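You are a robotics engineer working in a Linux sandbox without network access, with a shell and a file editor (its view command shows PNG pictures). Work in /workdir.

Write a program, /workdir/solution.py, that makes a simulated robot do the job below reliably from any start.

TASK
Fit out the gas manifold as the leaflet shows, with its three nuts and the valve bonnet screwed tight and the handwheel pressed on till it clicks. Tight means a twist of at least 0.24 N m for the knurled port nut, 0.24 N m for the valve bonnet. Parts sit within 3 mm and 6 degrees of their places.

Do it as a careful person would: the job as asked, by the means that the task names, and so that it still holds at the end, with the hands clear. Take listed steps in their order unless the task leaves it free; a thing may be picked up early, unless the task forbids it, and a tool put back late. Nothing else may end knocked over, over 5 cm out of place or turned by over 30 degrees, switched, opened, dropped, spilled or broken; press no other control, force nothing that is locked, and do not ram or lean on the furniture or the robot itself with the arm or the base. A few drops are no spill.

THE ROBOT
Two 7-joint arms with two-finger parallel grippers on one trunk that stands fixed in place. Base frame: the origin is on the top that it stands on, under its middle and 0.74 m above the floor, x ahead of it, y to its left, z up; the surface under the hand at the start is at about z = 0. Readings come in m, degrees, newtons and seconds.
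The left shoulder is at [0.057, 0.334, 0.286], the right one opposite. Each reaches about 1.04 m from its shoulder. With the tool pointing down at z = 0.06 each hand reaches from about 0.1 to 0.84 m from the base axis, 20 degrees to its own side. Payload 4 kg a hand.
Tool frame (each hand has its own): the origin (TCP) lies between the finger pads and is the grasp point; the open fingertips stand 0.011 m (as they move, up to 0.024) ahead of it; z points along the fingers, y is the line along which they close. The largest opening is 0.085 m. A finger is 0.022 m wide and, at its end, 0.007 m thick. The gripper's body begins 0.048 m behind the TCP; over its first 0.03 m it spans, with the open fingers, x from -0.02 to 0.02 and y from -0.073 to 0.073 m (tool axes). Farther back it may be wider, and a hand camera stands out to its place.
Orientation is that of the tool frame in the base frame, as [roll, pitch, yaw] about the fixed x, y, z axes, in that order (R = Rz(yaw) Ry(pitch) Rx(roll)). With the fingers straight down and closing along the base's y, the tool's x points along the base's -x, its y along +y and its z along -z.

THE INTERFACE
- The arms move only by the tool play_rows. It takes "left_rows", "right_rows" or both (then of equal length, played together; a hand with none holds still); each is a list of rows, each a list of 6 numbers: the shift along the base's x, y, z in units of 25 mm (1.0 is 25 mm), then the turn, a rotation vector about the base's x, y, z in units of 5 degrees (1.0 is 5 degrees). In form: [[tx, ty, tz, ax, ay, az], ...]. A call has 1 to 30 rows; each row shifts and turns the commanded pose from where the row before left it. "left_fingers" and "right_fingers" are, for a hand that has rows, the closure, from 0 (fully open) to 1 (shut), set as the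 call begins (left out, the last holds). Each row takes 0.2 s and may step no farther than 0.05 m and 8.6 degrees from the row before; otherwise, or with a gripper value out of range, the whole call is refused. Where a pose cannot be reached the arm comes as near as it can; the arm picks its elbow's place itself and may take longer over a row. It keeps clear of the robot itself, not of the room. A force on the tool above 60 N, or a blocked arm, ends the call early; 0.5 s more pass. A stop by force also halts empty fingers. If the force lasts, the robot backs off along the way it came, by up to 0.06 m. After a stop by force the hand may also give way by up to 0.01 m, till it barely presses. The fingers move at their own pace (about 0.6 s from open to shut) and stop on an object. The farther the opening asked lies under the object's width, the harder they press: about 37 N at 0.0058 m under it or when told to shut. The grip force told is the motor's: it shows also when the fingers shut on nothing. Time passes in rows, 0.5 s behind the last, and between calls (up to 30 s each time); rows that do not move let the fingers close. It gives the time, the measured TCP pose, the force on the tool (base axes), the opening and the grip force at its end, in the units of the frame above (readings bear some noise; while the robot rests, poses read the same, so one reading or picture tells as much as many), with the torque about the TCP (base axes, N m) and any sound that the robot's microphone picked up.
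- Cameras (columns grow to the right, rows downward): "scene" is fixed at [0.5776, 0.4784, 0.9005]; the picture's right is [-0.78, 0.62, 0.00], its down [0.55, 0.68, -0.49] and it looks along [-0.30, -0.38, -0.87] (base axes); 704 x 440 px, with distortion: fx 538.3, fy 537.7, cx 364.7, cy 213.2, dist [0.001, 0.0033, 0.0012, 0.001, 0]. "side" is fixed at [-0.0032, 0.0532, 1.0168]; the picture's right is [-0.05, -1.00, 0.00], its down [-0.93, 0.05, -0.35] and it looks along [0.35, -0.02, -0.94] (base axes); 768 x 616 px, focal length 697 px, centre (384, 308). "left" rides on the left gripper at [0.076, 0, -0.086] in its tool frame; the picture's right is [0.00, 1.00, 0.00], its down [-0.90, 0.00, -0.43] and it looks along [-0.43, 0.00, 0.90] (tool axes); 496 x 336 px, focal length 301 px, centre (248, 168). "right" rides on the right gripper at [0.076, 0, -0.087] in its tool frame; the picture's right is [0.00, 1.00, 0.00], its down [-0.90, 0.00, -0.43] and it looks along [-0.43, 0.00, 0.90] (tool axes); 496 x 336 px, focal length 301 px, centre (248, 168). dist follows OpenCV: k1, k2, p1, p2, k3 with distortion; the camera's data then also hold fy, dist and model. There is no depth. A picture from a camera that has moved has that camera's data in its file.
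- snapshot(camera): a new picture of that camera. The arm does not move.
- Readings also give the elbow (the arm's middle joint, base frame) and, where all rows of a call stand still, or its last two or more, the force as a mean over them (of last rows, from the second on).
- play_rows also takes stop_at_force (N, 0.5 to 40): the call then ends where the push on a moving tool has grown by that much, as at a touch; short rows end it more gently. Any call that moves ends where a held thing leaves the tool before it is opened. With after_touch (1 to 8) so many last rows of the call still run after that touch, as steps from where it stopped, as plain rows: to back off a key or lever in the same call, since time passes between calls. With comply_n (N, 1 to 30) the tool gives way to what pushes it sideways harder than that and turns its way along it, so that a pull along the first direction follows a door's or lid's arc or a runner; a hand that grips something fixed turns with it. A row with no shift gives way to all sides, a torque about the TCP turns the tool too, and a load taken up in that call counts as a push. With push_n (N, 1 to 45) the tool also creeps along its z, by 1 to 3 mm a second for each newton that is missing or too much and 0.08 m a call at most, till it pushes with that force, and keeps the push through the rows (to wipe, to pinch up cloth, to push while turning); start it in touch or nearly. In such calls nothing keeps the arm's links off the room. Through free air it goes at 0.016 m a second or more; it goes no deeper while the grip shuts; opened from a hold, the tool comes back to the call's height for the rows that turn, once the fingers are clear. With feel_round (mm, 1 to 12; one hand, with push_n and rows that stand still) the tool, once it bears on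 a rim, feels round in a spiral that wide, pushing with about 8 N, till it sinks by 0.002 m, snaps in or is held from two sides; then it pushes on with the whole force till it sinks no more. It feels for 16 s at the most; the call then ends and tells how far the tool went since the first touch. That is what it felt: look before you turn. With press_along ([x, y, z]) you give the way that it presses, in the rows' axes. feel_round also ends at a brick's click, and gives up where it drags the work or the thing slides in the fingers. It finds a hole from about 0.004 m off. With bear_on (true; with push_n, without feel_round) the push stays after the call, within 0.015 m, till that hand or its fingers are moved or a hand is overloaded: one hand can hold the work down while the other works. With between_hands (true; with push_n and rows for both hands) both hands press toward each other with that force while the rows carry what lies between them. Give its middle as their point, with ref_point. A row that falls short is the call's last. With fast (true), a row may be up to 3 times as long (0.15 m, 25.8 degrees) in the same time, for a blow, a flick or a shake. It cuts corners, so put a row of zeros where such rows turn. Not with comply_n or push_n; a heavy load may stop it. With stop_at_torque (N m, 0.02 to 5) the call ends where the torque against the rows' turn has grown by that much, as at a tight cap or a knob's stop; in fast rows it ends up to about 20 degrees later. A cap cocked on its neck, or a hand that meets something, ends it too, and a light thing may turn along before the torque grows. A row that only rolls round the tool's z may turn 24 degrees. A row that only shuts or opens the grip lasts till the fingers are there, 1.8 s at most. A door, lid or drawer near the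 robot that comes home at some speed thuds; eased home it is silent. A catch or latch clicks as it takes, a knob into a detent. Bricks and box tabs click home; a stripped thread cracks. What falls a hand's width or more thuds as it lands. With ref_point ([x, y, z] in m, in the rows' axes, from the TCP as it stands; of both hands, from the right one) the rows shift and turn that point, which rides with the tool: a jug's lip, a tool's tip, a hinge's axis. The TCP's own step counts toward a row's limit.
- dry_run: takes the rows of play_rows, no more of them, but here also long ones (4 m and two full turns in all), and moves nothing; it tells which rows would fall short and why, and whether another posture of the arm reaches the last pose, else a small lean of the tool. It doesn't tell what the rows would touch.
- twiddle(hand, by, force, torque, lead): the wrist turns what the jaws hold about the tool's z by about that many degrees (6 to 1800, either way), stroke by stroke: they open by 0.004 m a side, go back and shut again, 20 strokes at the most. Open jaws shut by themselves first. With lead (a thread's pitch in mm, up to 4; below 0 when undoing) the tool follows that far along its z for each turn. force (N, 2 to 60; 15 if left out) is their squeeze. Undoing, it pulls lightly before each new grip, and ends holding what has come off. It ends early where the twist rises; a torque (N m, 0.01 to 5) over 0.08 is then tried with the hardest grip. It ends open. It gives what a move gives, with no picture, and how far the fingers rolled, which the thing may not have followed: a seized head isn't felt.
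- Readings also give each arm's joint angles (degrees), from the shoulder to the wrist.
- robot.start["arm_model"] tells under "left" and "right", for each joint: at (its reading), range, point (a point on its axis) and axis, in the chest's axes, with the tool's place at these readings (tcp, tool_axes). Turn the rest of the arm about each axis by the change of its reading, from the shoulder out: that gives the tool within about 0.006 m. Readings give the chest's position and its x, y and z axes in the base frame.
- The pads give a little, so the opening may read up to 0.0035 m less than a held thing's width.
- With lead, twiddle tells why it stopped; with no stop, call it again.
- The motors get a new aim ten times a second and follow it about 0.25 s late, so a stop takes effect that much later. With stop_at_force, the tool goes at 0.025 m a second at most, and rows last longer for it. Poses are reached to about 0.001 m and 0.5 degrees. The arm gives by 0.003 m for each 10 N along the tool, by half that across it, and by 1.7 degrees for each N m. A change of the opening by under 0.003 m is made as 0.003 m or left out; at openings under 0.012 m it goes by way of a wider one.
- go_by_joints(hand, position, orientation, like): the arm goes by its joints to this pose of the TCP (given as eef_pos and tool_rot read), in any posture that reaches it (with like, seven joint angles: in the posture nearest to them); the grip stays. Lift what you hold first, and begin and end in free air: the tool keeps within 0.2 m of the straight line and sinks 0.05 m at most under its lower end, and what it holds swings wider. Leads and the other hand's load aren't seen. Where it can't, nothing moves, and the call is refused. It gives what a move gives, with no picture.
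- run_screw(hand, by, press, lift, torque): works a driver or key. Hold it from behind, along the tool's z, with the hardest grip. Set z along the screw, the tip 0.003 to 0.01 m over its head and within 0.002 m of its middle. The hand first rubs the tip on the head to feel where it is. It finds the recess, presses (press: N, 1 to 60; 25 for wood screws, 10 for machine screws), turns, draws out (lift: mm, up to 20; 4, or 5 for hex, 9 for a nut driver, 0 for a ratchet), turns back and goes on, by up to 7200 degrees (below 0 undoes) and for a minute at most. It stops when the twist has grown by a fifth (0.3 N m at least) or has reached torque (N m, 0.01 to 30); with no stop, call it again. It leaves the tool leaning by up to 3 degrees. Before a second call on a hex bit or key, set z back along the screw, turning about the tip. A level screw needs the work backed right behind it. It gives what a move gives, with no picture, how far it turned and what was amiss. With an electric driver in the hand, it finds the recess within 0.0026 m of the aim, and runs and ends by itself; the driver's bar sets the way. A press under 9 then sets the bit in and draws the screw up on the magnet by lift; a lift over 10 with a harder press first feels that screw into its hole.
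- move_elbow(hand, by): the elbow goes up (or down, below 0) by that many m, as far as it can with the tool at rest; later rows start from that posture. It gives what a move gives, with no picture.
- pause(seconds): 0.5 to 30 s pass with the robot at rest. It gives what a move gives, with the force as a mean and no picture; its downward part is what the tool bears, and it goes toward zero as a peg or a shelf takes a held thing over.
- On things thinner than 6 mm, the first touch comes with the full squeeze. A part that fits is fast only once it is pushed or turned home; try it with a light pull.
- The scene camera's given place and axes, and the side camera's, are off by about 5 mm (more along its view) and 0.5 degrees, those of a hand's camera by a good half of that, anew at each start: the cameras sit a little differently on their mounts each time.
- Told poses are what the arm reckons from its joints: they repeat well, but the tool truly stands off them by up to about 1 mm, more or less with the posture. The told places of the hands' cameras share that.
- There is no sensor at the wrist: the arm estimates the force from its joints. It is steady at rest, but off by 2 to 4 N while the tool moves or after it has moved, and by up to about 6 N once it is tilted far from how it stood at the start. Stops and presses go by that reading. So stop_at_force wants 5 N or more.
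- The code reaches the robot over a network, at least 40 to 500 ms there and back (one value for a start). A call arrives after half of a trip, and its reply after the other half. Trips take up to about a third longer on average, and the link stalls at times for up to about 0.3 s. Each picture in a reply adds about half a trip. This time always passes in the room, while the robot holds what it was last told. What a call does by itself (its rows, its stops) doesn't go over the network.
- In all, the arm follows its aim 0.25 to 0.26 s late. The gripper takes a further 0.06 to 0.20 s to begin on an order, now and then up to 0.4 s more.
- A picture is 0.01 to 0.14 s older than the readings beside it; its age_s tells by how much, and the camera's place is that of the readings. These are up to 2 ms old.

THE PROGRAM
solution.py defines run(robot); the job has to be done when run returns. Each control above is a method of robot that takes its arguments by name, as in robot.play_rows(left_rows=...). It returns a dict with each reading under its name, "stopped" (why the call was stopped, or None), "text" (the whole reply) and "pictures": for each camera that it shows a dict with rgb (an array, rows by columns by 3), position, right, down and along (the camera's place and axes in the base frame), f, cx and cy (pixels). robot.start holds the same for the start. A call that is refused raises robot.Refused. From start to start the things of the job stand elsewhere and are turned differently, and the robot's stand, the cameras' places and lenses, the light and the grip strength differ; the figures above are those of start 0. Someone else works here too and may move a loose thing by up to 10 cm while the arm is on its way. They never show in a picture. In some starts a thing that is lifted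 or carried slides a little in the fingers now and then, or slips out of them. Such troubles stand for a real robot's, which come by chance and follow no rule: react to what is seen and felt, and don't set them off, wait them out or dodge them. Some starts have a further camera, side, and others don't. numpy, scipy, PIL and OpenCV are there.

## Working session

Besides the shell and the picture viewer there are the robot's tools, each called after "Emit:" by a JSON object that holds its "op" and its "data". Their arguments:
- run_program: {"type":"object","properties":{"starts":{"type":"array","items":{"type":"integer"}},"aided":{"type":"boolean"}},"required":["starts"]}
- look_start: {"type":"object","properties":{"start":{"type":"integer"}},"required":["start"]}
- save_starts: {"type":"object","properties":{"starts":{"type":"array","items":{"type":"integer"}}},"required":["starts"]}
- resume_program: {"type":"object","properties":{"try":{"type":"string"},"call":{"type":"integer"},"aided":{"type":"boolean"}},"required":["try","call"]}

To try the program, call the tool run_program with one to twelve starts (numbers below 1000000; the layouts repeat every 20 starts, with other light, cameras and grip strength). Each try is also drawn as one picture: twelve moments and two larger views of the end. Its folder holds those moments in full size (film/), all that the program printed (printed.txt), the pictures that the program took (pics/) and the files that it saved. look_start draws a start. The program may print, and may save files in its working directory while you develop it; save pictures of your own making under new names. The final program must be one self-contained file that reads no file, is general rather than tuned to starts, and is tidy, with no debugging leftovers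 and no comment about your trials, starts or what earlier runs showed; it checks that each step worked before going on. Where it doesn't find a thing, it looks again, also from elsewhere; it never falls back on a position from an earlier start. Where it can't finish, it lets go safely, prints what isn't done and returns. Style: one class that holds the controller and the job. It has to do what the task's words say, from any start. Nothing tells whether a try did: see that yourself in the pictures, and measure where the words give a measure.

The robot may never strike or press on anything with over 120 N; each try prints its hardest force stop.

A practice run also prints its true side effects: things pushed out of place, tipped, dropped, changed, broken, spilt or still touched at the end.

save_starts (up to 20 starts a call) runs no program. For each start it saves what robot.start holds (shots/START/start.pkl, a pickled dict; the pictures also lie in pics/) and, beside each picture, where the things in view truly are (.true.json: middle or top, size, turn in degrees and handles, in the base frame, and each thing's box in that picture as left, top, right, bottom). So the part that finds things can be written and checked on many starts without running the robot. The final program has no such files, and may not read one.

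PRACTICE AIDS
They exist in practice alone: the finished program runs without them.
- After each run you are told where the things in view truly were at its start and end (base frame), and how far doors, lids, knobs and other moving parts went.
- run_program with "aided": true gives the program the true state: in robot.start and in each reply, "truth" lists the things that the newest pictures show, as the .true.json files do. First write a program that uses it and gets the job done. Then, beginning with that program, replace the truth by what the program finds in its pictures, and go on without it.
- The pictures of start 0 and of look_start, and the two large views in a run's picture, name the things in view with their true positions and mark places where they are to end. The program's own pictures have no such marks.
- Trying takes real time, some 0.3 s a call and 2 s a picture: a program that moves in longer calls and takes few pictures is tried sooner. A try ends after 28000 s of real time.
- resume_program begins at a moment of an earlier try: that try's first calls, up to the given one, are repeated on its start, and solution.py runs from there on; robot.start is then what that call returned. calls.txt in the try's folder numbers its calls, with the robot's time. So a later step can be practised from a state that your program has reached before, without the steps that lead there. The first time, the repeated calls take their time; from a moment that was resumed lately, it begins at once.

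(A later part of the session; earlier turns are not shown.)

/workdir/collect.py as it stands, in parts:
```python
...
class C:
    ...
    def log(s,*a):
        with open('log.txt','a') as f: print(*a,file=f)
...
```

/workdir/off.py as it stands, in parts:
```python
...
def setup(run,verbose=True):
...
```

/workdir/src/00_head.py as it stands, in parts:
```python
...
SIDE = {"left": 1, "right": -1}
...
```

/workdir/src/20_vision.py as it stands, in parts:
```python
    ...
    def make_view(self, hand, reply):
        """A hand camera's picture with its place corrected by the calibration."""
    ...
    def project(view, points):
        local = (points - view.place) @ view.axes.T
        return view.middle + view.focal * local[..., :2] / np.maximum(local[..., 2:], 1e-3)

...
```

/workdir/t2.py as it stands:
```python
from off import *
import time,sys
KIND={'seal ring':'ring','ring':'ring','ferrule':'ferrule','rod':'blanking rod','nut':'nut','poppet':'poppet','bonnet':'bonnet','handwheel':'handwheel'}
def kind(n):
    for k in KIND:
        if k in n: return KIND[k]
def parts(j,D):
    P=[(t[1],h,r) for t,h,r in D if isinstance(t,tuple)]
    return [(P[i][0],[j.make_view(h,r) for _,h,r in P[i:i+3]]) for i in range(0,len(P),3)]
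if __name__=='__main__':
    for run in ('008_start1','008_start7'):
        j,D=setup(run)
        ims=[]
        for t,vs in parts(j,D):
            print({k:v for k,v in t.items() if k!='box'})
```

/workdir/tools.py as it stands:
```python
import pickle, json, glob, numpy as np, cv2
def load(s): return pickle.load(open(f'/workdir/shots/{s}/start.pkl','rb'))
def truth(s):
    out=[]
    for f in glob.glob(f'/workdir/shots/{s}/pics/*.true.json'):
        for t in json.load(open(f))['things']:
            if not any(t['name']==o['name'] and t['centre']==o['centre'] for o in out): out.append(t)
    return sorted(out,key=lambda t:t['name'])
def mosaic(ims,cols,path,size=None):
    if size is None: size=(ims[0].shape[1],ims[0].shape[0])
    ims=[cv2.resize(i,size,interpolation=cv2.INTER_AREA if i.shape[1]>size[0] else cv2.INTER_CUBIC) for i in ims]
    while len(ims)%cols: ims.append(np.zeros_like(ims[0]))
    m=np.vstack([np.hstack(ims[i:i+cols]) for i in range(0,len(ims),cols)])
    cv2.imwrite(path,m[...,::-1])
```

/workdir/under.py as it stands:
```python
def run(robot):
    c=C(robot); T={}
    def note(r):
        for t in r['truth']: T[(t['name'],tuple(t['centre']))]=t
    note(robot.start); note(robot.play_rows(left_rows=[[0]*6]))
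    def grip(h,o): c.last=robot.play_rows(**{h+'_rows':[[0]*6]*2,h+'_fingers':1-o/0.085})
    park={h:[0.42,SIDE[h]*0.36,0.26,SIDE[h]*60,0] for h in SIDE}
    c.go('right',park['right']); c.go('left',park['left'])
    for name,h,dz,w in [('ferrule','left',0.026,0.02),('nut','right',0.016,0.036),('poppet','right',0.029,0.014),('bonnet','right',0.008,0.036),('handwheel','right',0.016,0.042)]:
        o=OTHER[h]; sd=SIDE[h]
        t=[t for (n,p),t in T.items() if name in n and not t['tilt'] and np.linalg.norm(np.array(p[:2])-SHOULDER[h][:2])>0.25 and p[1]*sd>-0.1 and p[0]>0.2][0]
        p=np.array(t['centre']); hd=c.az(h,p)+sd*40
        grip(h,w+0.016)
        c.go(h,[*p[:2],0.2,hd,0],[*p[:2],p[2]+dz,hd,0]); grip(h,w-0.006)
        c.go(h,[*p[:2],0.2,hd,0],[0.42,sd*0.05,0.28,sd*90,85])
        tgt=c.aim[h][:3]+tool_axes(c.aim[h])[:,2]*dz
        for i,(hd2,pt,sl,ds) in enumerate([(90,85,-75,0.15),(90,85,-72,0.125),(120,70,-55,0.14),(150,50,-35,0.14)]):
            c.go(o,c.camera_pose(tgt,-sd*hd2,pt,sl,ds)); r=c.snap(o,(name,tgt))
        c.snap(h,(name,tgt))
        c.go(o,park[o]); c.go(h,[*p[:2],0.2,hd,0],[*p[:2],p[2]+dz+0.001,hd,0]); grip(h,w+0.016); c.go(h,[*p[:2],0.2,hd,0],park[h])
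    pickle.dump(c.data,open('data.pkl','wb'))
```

```bash
cd /workdir && cat > t5.py <<'E'
from off import *
D=pickle.load(open('runs/009_start0/data.pkl','rb'))
j=V(); j.mount={h:np.zeros(6) for h in SIDE}; j.white={h:np.ones(3,np.float32) for h in SIDE}; j.opening={h:0.085 for h in SIDE}
ims=[]
for (n,tgt),h,r in D:
    v=j.make_view(h,r); u=j.project(v,tgt)
    ims.append(cv2.getRectSubPix(r['pictures'][h]['rgb'],(150,150),tuple(float(x) for x in u)))
mosaic(ims,5,'tmp/a.png',(300,300))
E
python t5.py; cut -c1-220 runs/009_start0/log.txt | head -40
```

```text
right [  0.42  -0.36   0.26 -60.     0.  ] [ 0.1  0.2 -0.3] [-1.9, 10.3, 3.7, 104.3, -0.8, 65.5, 125.7] [0.1351, -0.3381, 0.6999] None []
left [ 0.42  0.36  0.26 60.    0.  ] [0.1 0.7 0.6] [-47.8, 17.9, -55.2, 102.6, 15.9, 67.9, 107.8] [0.137, 0.4279, 0.688] None []
left [3.1700e-01 3.9500e-01 4.3000e-02 5.4194e+01 0.0000e+00] [-0.3 -0.1  0.1] [-34.5, 30.8, -26.9, 138.7, 46.4, 19.1, 91.9] [0.232, 0.456, 0.6491] None []
left [4.2e-01 5.0e-02 2.8e-01 9.0e+01 8.5e+01] [0.6 0.5 0.8] [-48.2, 72.9, -75.1, 121.2, -43.1, 26.2, 130.1] [0.319, 0.6349, 0.4162] None []
right [ 4.20e-01 -4.20e-02  2.33e-01 -9.00e+01  8.50e+01] [-0.   0.9 -0.4] [-14.1, 48.8, -15.1, 122.8, -83.0, 74.3, 169.5] [0.3649, -0.4131, 0.564] None []
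right [ 4.20e-01 -1.60e-02  2.33e-01 -9.00e+01  8.50e+01] [-0.1  0.9 -0.4] [-11.2, 49.1, -16.8, 122.8, -86.8, 72.4, 170.2] [0.37, -0.3971, 0.562] None []
right [ 3.90e-01 -2.80e-02  2.57e-01 -1.20e+02  7.00e+01] [11.2  4.6 -7.8] [10.0, 31.4, 5.3, 144.8, -114.2, 75.5, 174.8] [0.277, -0.2971, 0.6451] None ['right hand out of reach, approached as far as the arm can: row 4 (r
right [ 3.65e-01 -8.00e-03  2.79e-01 -1.50e+02  5.00e+01] [ 36.5 -14.4 -28.3] [7.2, 30.6, 0.8, 144.7, -115.5, 72.5, 174.9] [0.273, -0.308, 0.648] None ['right hand out of reach, approached as far as the arm can: row 1 (r
right [  0.42  -0.36   0.26 -60.     0.  ] [ 11.5 129.4 -19.3] [-6.0, 41.7, 5.7, 82.0, -33.2, 102.2, 127.3] [0.3381, -0.365, 0.6] stopped in row 10 (right hand): the arm was blocked (hand on something outside); the comma
left [3.1700e-01 3.9500e-01 4.4000e-02 5.4194e+01 0.0000e+00] [ 0.8 -0.2 -0.1] [-35.2, 31.0, -28.3, 138.5, 47.9, 19.9, 90.1] [0.231, 0.4581, 0.648] None []
left [ 0.42  0.36  0.26 60.    0.  ] [ 0.3 -0.4 -0.3] [-48.5, 18.5, -56.8, 102.7, 16.9, 68.0, 106.4] [0.1391, 0.432, 0.6869] None []
right [ 0.25   0.097  0.038 26.013  0.   ] [ 167.7 -299.   198.8] [-2.5, 42.0, 3.6, 82.4, -31.9, 101.6, 127.1] [0.341, -0.3481, 0.5981] stopped in row 3 (right hand): the arm was blocked; the commanded pose is now the me
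right [ 4.2e-01 -5.0e-02  2.8e-01 -9.0e+01  8.5e+01] [ -22.8 -154.   -27.1] [-3.1, 39.5, 3.1, 85.2, -31.4, 102.7, 126.2] [0.327, -0.3499, 0.6098] stopped in row 2 (right hand): the arm was blocked (hand on something outs
left [4.20e-01 3.20e-02 2.34e-01 9.00e+01 8.50e+01] [ 1.2  0.2 -0.5] [-45.6, 84.0, -76.2, 121.3, -29.4, 17.7, 123.6] [0.345, 0.6359, 0.336] None []
left [4.20e-01 6.00e-03 2.34e-01 9.00e+01 8.50e+01] [ 0.2 -0.2 -0.4] [-41.7, 85.9, -78.1, 121.4, -29.8, 12.8, 123.7] [0.3659, 0.6169, 0.322] None []
left [3.90e-01 1.80e-02 2.58e-01 1.20e+02 7.00e+01] [ 9.  -3.5 -5.7] [-37.1, 68.8, -84.7, 145.0, -9.5, -36.3, 78.1] [0.365, 0.574, 0.4441] None ['left hand out of reach, approached as far as the arm can: row 5 (row 5: jo
left [ 3.65e-01 -2.00e-03  2.79e-01  1.50e+02  5.00e+01] [ 34.7  16.1 -26.4] [-36.6, 64.9, -82.3, 144.9, -4.7, -35.8, 70.9] [0.3571, 0.5649, 0.4699] None ['left hand out of reach, approached as far as the arm can: row 1 
left [ 0.42  0.36  0.26 60.    0.  ] [ 19.3 -65.1 -20.1] [-34.5, 61.0, -68.2, 69.5, 17.2, 107.7, 89.4] [0.356, 0.544, 0.4947] stopped in row 13 (left hand): the arm was blocked; the commanded pose is now the measured one
right [ 0.25   0.097  0.039 26.013  0.   ] [ -22.1 -153.6  129.3] [92.9, 34.6, -8.8, 119.4, 49.1, 73.4, 62.4] [0.053, -0.0919, 0.6328] None ['right hand out of reach, approached as far as the arm can: row 21 (row 21: the
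right [  0.42  -0.36   0.26 -60.     0.  ] [ -21.2 -153.6  129.9] [31.2, 19.3, 33.4, 93.9, 40.0, 89.4, 107.9] [0.185, -0.2621, 0.6819] None []
right [  0.331  -0.313   0.053 -36.411   0.   ] [ -22.5 -154.6  129.1] [44.8, 25.5, 24.6, 141.5, 57.0, 51.0, 64.8] [0.1949, -0.205, 0.6641] None []
right [ 4.2e-01 -5.0e-02  2.8e-01 -9.0e+01  8.5e+01] [ -61.2 -269.4   93.7] [26.2, 25.8, 31.0, 75.5, 0.3, 117.5, 130.1] [0.23, -0.253, 0.6629] None ['right hand out of reach, approached as far as the arm can: row 12 (row
left [4.20e-01 4.50e-02 2.33e-01 9.00e+01 8.50e+01] [ 19.3 234.7  10.5] [-34.6, 62.2, -68.8, 69.5, 14.5, 106.6, 89.1] [0.3591, 0.547, 0.4879] stopped in row 2 (left hand): the arm was blocked; the commanded pose is now t
left [4.20e-01 1.90e-02 2.33e-01 9.00e+01 8.50e+01] [ 24.  254.6   8.5] [-34.5, 62.0, -68.1, 69.7, 13.7, 105.0, 87.6] [0.3588, 0.546, 0.489] stopped in row 1 (left hand): the arm was blocked (hand on something outside); 
left [3.90e-01 3.10e-02 2.57e-01 1.20e+02 7.00e+01] [ 23.2 252.8   8.7] [-46.7, 46.8, -63.9, 85.5, 4.2, 89.6, 65.8] [0.2611, 0.556, 0.5781] None []
left [3.65e-01 1.10e-02 2.78e-01 1.50e+02 5.00e+01] [ 23.4 253.1   8.4] [-47.4, 34.5, -56.7, 92.6, -5.8, 84.9, 37.6] [0.213, 0.5079, 0.6349] None []
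left [ 0.42  0.36  0.26 60.    0.  ] [  1.1 110.2  25.2] [-16.9, 42.9, -24.7, 69.4, 32.0, 116.0, 79.0] [0.33, 0.418, 0.596] stopped in row 10 (left hand): the arm was blocked (hand on something outside); the commanded po
right [  0.331  -0.313   0.054 -36.411   0.   ] [ -40.9 -210.2  257.6] [48.0, 24.1, 26.1, 144.7, 65.6, 75.2, 61.3] [0.181, -0.205, 0.6688] None ['right hand out of reach, approached as far as the arm can: row 11 (row 11:
right [  0.42  -0.36   0.26 -60.     0.  ] [ -41.6 -210.1  257.7] [34.6, 19.8, 38.9, 94.4, 63.0, 97.7, 113.1] [0.1841, -0.253, 0.6801] None []
right [  0.465  -0.257   0.039 -29.782   0.   ] [ -41.7 -210.6  257.7] [46.3, 34.2, 25.4, 125.7, 67.1, 74.2, 71.3] [0.229, -0.162, 0.6321] None []
right [ 4.2e-01 -5.0e-02  2.8e-01 -9.0e+01  8.5e+01] [ -18.9 -315.4  215.9] [53.8, 44.4, 85.2, 60.6, 12.7, 117.4, 175.4] [0.246, -0.095, 0.5818] None ['right hand out of reach, approached as far as the arm can: row 13 (r
left [4.20e-01 2.40e-02 2.35e-01 9.00e+01 8.50e+01] [-4.000e-01  4.413e+02  5.030e+01] [-16.9, 42.9, -24.5, 69.2, 30.6, 116.2, 79.3] [0.3309, 0.418, 0.596] stopped in row 2 (left hand): the arm was blocked (hand on somet
left [ 4.20e-01 -2.00e-03  2.34e-01  9.00e+01  8.50e+01] [-1.000e-01  4.413e+02  5.060e+01] [-14.4, 42.7, -24.7, 69.6, 28.7, 116.6, 76.3] [0.3332, 0.4062, 0.5971] None []
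left [3.90e-01 1.00e-02 2.58e-01 1.20e+02 7.00e+01] [ 24.8 430.4  33.3] [-12.4, 42.1, -18.6, 68.6, 25.4, 117.5, 74.1] [0.3331, 0.3961, 0.5988] stopped in row 3 (left hand): the arm was blocked; the commanded pose is now 
left [ 3.65e-01 -1.00e-02  2.80e-01  1.50e+02  5.00e+01] [ 45.5 446.8  19.7] [-7.5, 41.0, -9.2, 68.3, 21.9, 117.6, 76.0] [0.3319, 0.3711, 0.6039] stopped in row 2 (left hand): the arm was blocked (hand on something outsi
left [ 0.42  0.36  0.26 60.    0.  ] [-1.000e-01  1.139e+02  4.990e+01] [-7.3, 40.7, -9.9, 68.9, 31.1, 116.5, 83.2] [0.3308, 0.3701, 0.6061] stopped in row 3 (left hand): the arm was blocked (hand on something outside); 
right [  0.465  -0.257   0.04  -29.782   0.   ] [ -24.7 -293.8  385.4] [51.3, 118.3, 116.2, 138.2, 36.4, -11.0, 88.5] [0.301, -0.0519, 0.0811] stopped in row 14 (right hand): the arm was blocked (forearm on something out
right [  0.42  -0.36   0.26 -60.     0.  ] [ -23.8 -292.7  384.7] [36.4, 76.7, 119.8, 110.6, 57.1, 17.4, 107.8] [0.3991, -0.098, 0.377] None []
right [ 3.7800e-01 -3.2500e-01  3.5000e-02 -3.9099e+01  0.0000e+00] [ -23.7 -292.4  384.8] [-0.2, 47.7, 8.4, 145.0, 100.4, 117.5, 27.5] [0.3719, -0.336, 0.568] None []
right [ 4.2e-01 -5.0e-02  2.8e-01 -9.0e+01  8.5e+01] [ -36.8 -374.8  359.8] [54.1, 26.3, 58.2, 59.6, 53.8, 117.5, 175.1] [0.1791, -0.1801, 0.6609] None ['right hand out of reach, approached as far as the arm can: row 15 
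```

View /workdir/tmp/a.png

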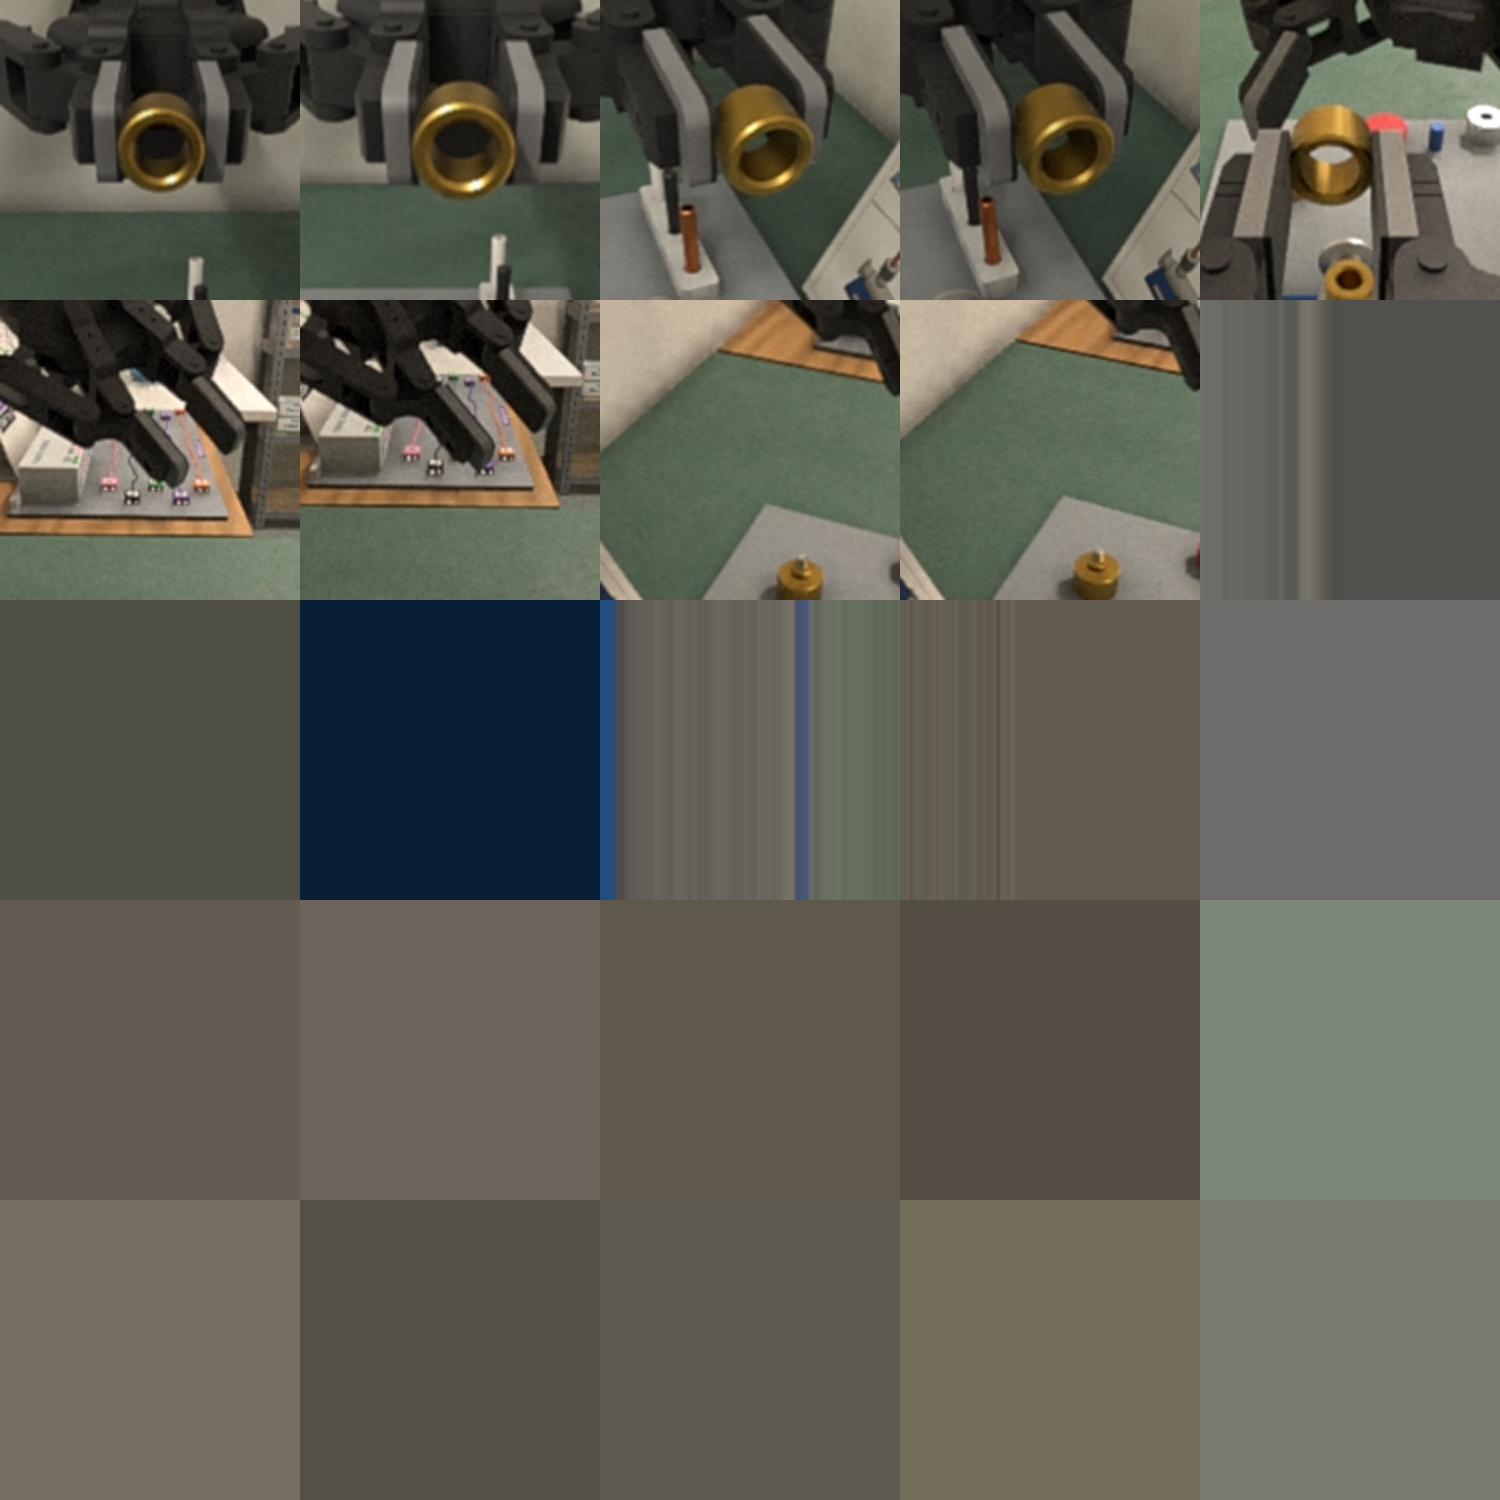

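```bash
cd /workdir && python - <<'E'
from off import *
from t2 import *
D=pickle.load(open('runs/009_start0/data.pkl','rb'))
j=V(); j.mount={h:np.zeros(6) for h in SIDE}; j.white={h:np.ones(3,np.float32) for h in SIDE}; j.opening={h:0.085 for h in SIDE}
ims=[]
for (n,tgt),h,r in D[:5]:
    v=j.make_view(h,r); u=j.project(v,tgt)
    ims.append(cv2.getRectSubPix(r['pictures'][h]['rgb'],(76,76),tuple(float(x) for x in u)))
j,D=setup('008_start1',False)
for t,vs in parts(j,D):
    if 'ferr' in t['name'] and t['tilt']:
        ims+=[cv2.getRectSubPix(v.raw.astype(np.uint8),(60,60),tuple(float(x) for x in j.project(v,np.array(t['centre'])))) for v in vs]
mosaic(ims,4,'tmp/b.png',(370,370))
E
sed -i 's/\[0.42,sd\*0.05,0.28,sd\*90,85\]/[0.33,sd*0.05,0.25,sd*80,85]/; s/\[(90,85,-75,0.15),(90,85,-72,0.125),(120,70,-55,0.14),(150,50,-35,0.14)\]/[(90,85,-75,0.15),(95,85,-72,0.125),(100,65,-50,0.14)]/; s/park={h:\[0.42,/park={h:[0.38,/; s/(.ferrule.,.left.,0.026,0.02),//; s/SIDE\[h\]\*0.36,0.26/SIDE[h]*0.36,0.22/' under.py
sed -i "s/c.go(o,park\[o\]); c.go(h/c.go(o,[0.34,-sd*0.2,0.22,-sd*85,60],park[o]); c.go(h/" under.py
(cat src/00_head.py; sed '/^def run/,$d' collect.py; cat under.py) > solution.py
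```

```text
(no output)
```

Emit:
{"op": "run_program", "data": {"starts": [0], "aided": true}}

```text
start 0: the program ran to its end; ended at 109 s after 63 calls; force stops 1, the hardest at 83 N; side effects: pressed on wallx+ with the arm or base; picture: runs/010_start0/film.png
truly, at the start (base frame, m): seal ring middle [0.36, 0.37, 0.021], turned -90.0 degrees; brass ferrule middle [0.234, 0.398, 0.017], turned 16.0 degrees; copper inlet pipe middle [0.46, 0.268, 0.049], turned -90.0 degrees; seal ring middle [0.36, 0.315, 0.021], turned -90.0 degrees; brass ferrule middle [0.317, 0.395, 0.017], turned -88.0 degrees; ceramic probe tube middle [0.46, 0.372, 0.049], turned -90.0 degrees; seal ring middle [0.36, 0.26, 0.021], turned -90.0 degrees; brass ferrule middle [0.172, 0.146, 0.007], turned 53.0 degrees; blanking rod middle [0.46, 0.32, 0.049], turned -90.0 degrees; valve poppet middle [0.331, -0.313, 0.024], turned -156.0 degrees; knurled port nut middle [0.186, -0.267, 0.017], turned -131.0 degrees; knurled port nut middle [0.25, 0.097, 0.022], turned 75.0 degrees; knurled port nut middle [0.281, -0.332, 0.022], turned -139.0 degrees; valve bonnet middle [0.465, -0.257, 0.031], turned -144.0 degrees; valve handwheel middle [0.378, -0.325, 0.019], turned 12.0 degrees; gas manifold middle [0.415, 0.03, 0.054], turned -90.0 degrees
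truly, at the end (base frame, m): seal ring middle [0.36, 0.37, 0.021], turned -90.0 degrees; brass ferrule middle [0.234, 0.398, 0.017], turned 16.0 degrees; copper inlet pipe middle [0.46, 0.268, 0.049], turned -90.0 degrees; seal ring middle [0.36, 0.315, 0.021], turned -90.0 degrees; brass ferrule middle [0.317, 0.395, 0.017], turned -88.0 degrees; ceramic probe tube middle [0.46, 0.372, 0.049], turned -90.0 degrees; seal ring middle [0.36, 0.26, 0.021], turned -90.0 degrees; brass ferrule middle [0.172, 0.146, 0.007], turned 53.0 degrees; blanking rod middle [0.46, 0.32, 0.049], turned -90.0 degrees; valve poppet middle [0.331, -0.313, 0.024], turned -156.0 degrees; knurled port nut middle [0.186, -0.267, 0.017], turned -131.0 degrees; knurled port nut middle [0.225, 0.048, 0.022], turned 108.0 degrees; knurled port nut middle [0.281, -0.332, 0.022], turned -139.0 degrees; valve bonnet middle [0.465, -0.257, 0.031], turned -144.0 degrees; valve handwheel middle [0.378, -0.325, 0.019], turned 12.0 degrees; gas manifold middle [0.415, 0.03, 0.054], turned -90.0 degrees
```

View /workdir/tmp/b.png

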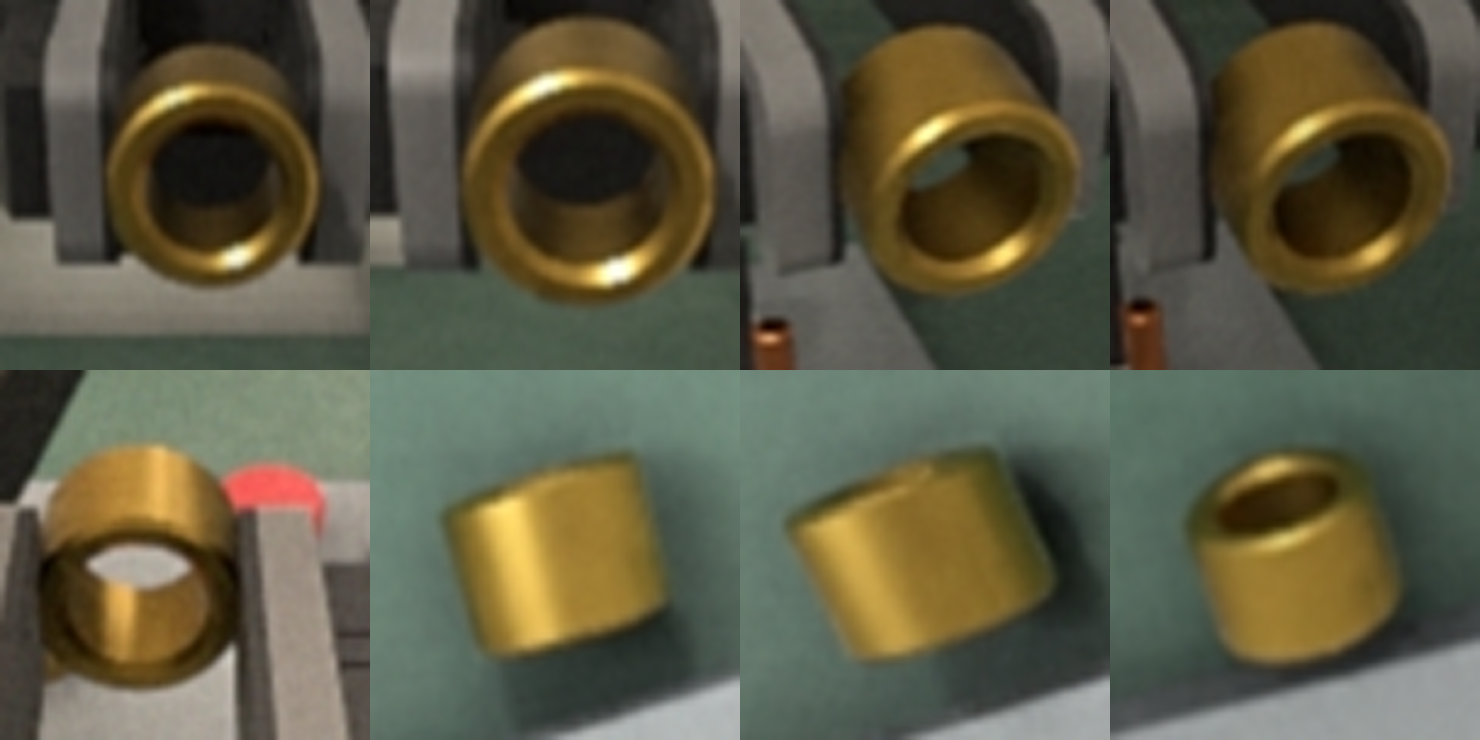

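```bash
cd /workdir && python t5.py >/dev/null 2>&1; sed -i 's/009_start0/010_start0/' t5.py; python t5.py; python - <<'E'
import re
for l in open('/workdir/runs/010_start0/log.txt').read().replace('\n ',' ').split('\n')[:26]:
    l=re.sub(r'(-?\d\.\d+e[+-]\d+)',lambda m:'%.3f'%float(m.group(1)),l); print(re.sub(' +',' ',l)[:260])
E
```

```text
right [ 0.38 -0.36 0.22 -60. 0. ] [-0.2 -0.4 0. ] [-2.0, 8.0, 4.1, 115.4, -0.7, 56.7, 126.6] [0.1191, -0.3371, 0.7019] None []
left [ 0.38 0.36 0.22 60. 0. ] [-0.2 0.7 0.7] [-52.0, 15.3, -56.2, 113.8, 14.9, 58.7, 108.7] [0.119, 0.4179, 0.693] None []
right [ 0.25 0.097 0.038 26.013 0. ] [ 0.1 0.5 -0.2] [52.5, 44.2, -20.8, 100.7, 23.1, 39.5, 120.2] [0.242, -0.1021, 0.589] None []
right [ 0.330 -0.050 0.250 -80.000 85.000] [ 1. 0.7 -0.6] [-27.5, 50.0, -32.3, 129.4, -70.1, 63.6, 167.3] [0.3409, -0.4841, 0.559] None []
left [0.327 0.031 0.204 90.000 85.000] [-0.2 0.1 1.3] [-49.0, 95.0, -76.5, 138.0, -26.6, 0.0, 129.9] [0.3269, 0.6541, 0.2561] None []
left [0.324 0.005 0.204 95.000 85.000] [ 0.2 -0.2 1.5] [-43.3, 103.4, -81.7, 143.2, -21.7, -18.4, 126.3] [0.3509, 0.62, 0.194] None []
left [0.317 0.026 0.233 100.000 65.000] [ 6.4 -17.1 -22.3] [-42.1, 94.6, -82.1, 144.9, -16.3, -20.5, 113.8] [0.364, 0.6191, 0.2578] None ['left hand out of reach, approached as far as the arm can: row 1 (row 1: joint 4 at its end']
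left [ 0.38 0.36 0.22 60. 0. ] [ -46.8 -283.2 -15.5] [-55.7, 83.1, -74.6, 135.9, -15.4, 11.8, 114.0] [0.2869, 0.68, 0.343] stopped in row 4 (left hand): the arm was blocked (upper arm on something outside); the commanded pose is now the measured one []
right [ 0.25 0.097 0.039 26.013 0. ] [ 8.2 10.1 70.5] [50.6, 34.9, -24.0, 102.7, 24.7, 40.7, 118.1] [0.2159, -0.149, 0.6318] stopped in row 24 (left hand): the force on the tool passed its limit at 83 N (the readings are from after the stop) (hand on the other
right [ 0.38 -0.36 0.22 -60. 0. ] [ 7.4 11.1 72.6] [0.3, 0.6, 0.8, 109.1, 3.4, 65.3, 119.5] [0.0651, -0.3351, 0.7069] None []
right [ 0.331 -0.313 0.053 -36.411 0. ] [ 8.3 10.4 72.6] [4.9, 11.3, -2.9, 136.2, 5.3, 27.0, 131.3] [0.142, -0.3281, 0.6989] None []
right [ 0.330 -0.050 0.250 -80.000 85.000] [ 7.7 11.4 72.3] [-4.3, 26.1, -2.9, 129.1, -76.9, 83.1, 155.8] [0.244, -0.3491, 0.664] None []
left [0.325 0.044 0.203 90.000 85.000] [ 3.2 -67.6 -26. ] [-41.2, 119.8, -58.6, 134.9, 74.4, -25.8, 52.1] [0.331, 0.5789, 0.081] stopped in row 6 (left hand): the arm was blocked (upper arm on something outside); the commanded pose is now the measured one []
left [0.322 0.018 0.203 95.000 85.000] [ 2.8 -67.5 -25.7] [-31.7, 121.3, -56.8, 137.0, 63.8, -40.2, 68.2] [0.3641, 0.5278, 0.072] None []
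left [0.314 0.039 0.232 100.000 65.000] [ 8. -81.5 -45.4] [-25.4, 111.0, -55.9, 144.7, 50.1, -53.8, 75.6] [0.413, 0.5069, 0.1399] None ['left hand out of reach, approached as far as the arm can: row 2 (row 2: joint 4 at its end']
left [ 0.38 0.36 0.22 60. 0. ] [ -41. -286.2 -45.2] [-65.8, 122.0, -78.1, 136.3, 69.7, 18.2, 42.4] [0.198, 0.663, 0.068] stopped in row 4 (left hand): the arm was blocked; the commanded pose is now the measured one []
right [ 0.331 -0.313 0.054 -36.411 0. ] [ 7.7 12. 72.9] [6.2, 10.9, -2.2, 136.4, 5.8, 27.1, 130.8] [0.1392, -0.327, 0.6991] None []
right [ 0.38 -0.36 0.22 -60. 0. ] [ 7.5 11.6 72.7] [0.4, 0.6, 0.8, 109.2, 3.5, 65.2, 119.4] [0.0642, -0.335, 0.7071] None []
right [ 0.465 -0.257 0.039 -29.782 0. ] [ 7.2 12.2 71.7] [9.2, 27.1, -4.7, 113.4, 6.9, 34.1, 131.5] [0.25, -0.305, 0.6611] None []
right [ 0.330 -0.050 0.250 -80.000 85.000] [ 8.4 11.2 72.5] [-12.1, 27.0, -12.9, 128.8, -76.0, 78.6, 154.8] [0.244, -0.3751, 0.6609] None []
left [0.329 0.024 0.205 90.000 85.000] [ 13.9 39.1 -34.8] [-64.5, 121.9, -73.1, 136.7, 74.0, 10.9, 40.4] [0.2071, 0.6601, 0.069] stopped in row 2 (left hand): the arm was blocked (upper arm on something outside); the commanded pose is now the measured one []
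left [ 0.325 -0.003 0.204 95.000 85.000] [ 14.1 39.2 -35.4] [-49.3, 105.2, -54.1, 141.7, 67.0, -27.2, 52.4] [0.3202, 0.6442, 0.18] None []
left [0.318 0.018 0.234 100.000 65.000] [ 20.6 21.7 -59.8] [-46.9, 99.4, -53.3, 144.8, 60.0, -32.1, 56.1] [0.3381, 0.639, 0.2219] None ['left hand out of reach, approached as far as the arm can: row 1 (row 1: joint 4 at its end']
left [ 0.38 0.36 0.22 60. 0. ] [ -31.4 -214.7 -56.9] [-76.3, 121.9, -87.3, 131.3, 55.2, 39.0, 49.4] [0.1338, 0.683, 0.069] stopped in row 5 (left hand): the arm was blocked (upper arm on something outside); the commanded pose is now the measured one []
right [ 0.465 -0.257 0.04 -29.782 0. ] [ 7.9 11.8 73.1] [9.1, 26.8, -4.8, 113.3, 6.9, 34.3, 132.0] [0.248, -0.3049, 0.6609] None []
right [ 0.38 -0.36 0.22 -60. 0. ] [ 6.7 11.3 71.9] [-0.8, 0.6, -0.7, 109.3, 3.9, 65.1, 119.0] [0.064, -0.335, 0.707] None []
```

View /workdir/runs/010_start0/film.png

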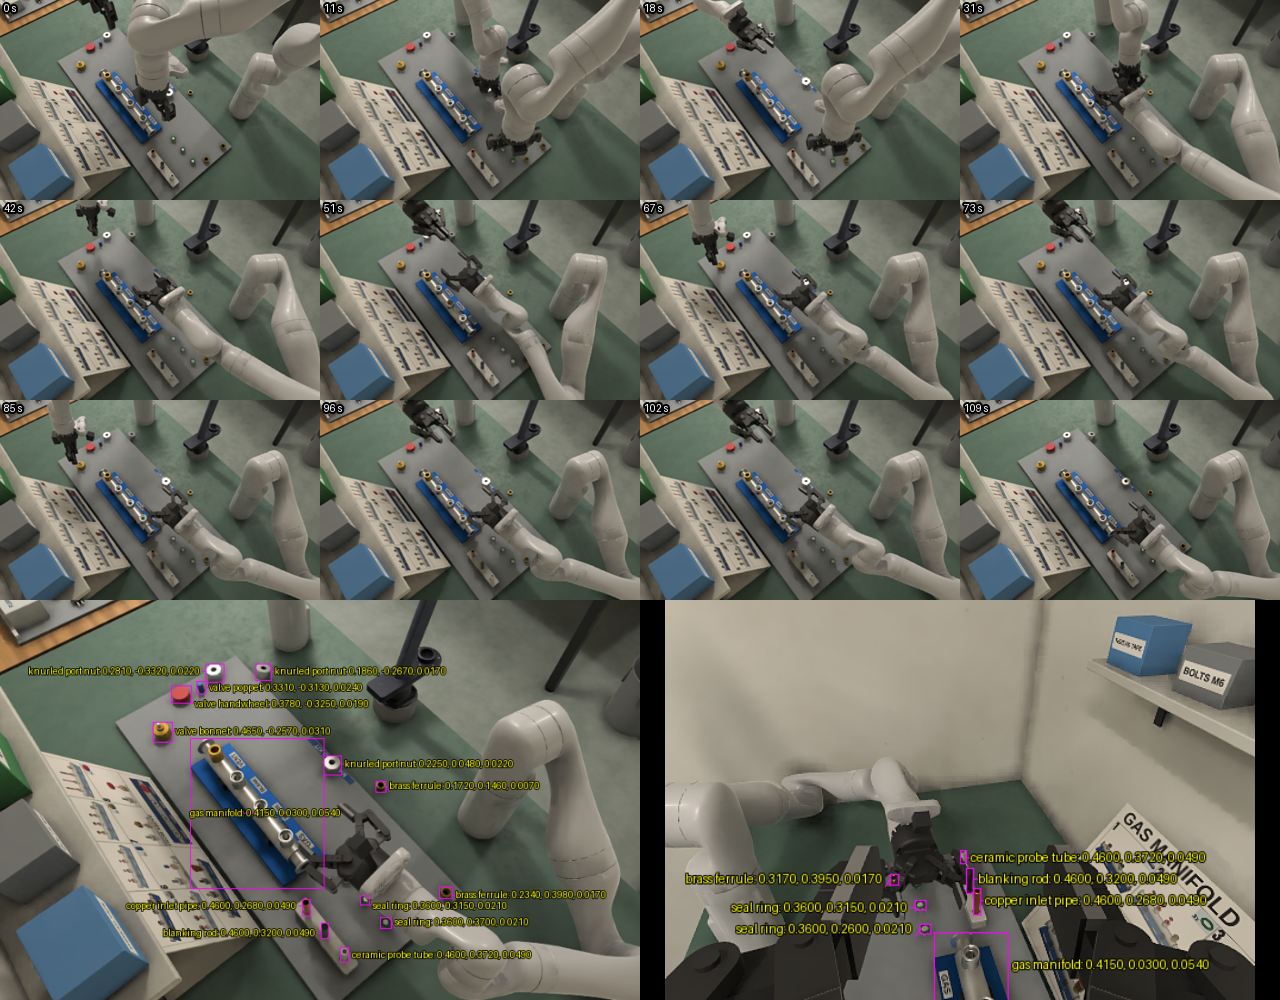

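View /workdir/tmp/a.png

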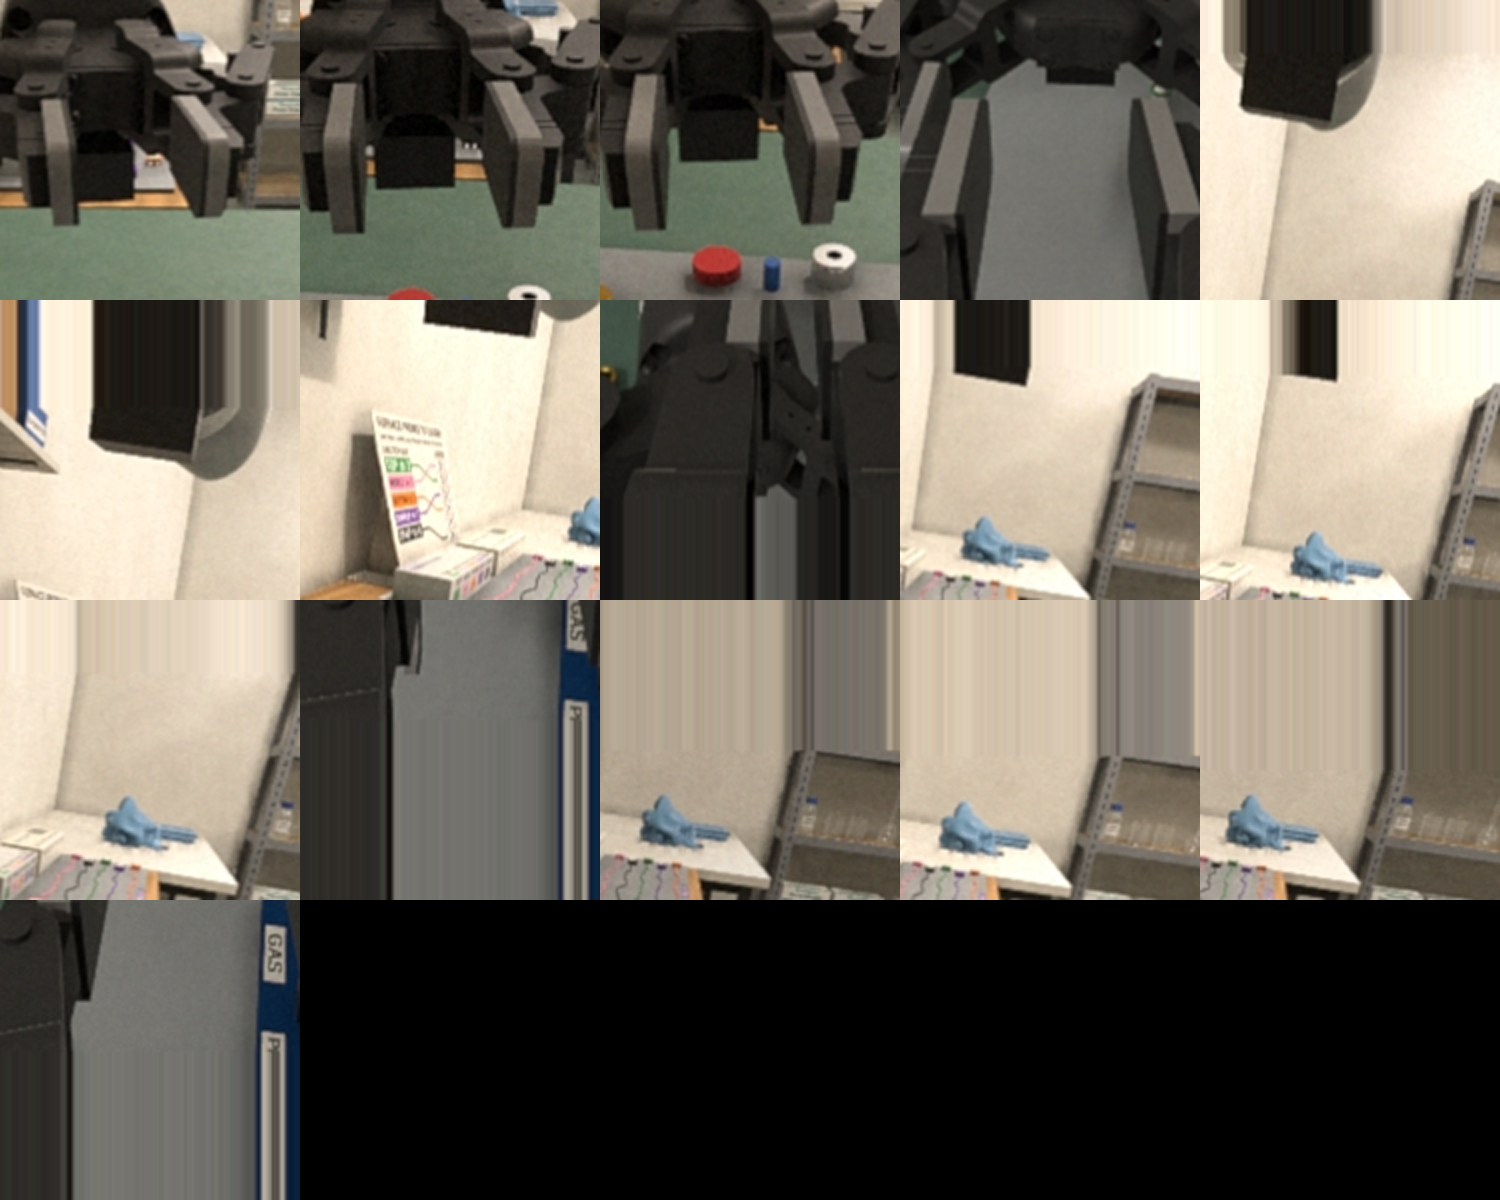

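```bash
cd /workdir && python - <<'E'
from tools import *
s=load(0)
for h in ('left','right'):
    m=s['arm_model'][h]
    print(h,{k:v for k,v in m.items() if k!='joints'} if isinstance(m,dict) else '')
    for j in m['joints']: print('  ',j)
for i in range(20):
    s=load(i); print(i,np.round(s['left_eef_pos'],2),np.round(s['left_joint angles']).astype(int),np.round(s['right_eef_pos'],2),np.round(s['right_joint angles']).astype(int), s['left_tool_rot'],s['right_tool_rot'])
E
```

```text
left {'at': [-35.52, 22.48, -72.86, 99.35, 22.52, 74.92, 137.88], 'range': [[-175.0, 175.0], [-126.0, 126.0], [-175.0, 175.0], [2.0, 145.0], [-175.0, 175.0], [-117.0, 117.0], [-175.0, 175.0]], 'point': [[0.06, 0.33, -0.1283], [0.0569, 0.3344, 0.0], [0.1187, 0.3863, 0.1944], [0.1806, 0.4283, 0.3911], [0.3264, 0.2885, 0.339], [0.4021, 0.2198, 0.3113], [0.4023, 0.2204, 0.1439]], 'axis': [[0.0, 0.0, -1.0], [-0.581, 0.8139, 0.0], [0.3112, 0.2222, 0.924], [0.5474, 0.7528, -0.3654], [0.7159, -0.6474, -0.2613], [0.6716, 0.7409, 0.0046], [0.0022, 0.0043, -1.0]], 'slides': [False, False, False, False, False, False, False], 'tcp': [0.4027, 0.221, 0.0018], 'tool_axes': [[-1.0, 0.0013, -0.0022], [0.0013, 1.0, 0.0043], [0.0022, 0.0043, -1.0]]}Traceback (most recent call last):
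  File "<stdin>", line 6, in <module>
KeyError: 'joints'
```

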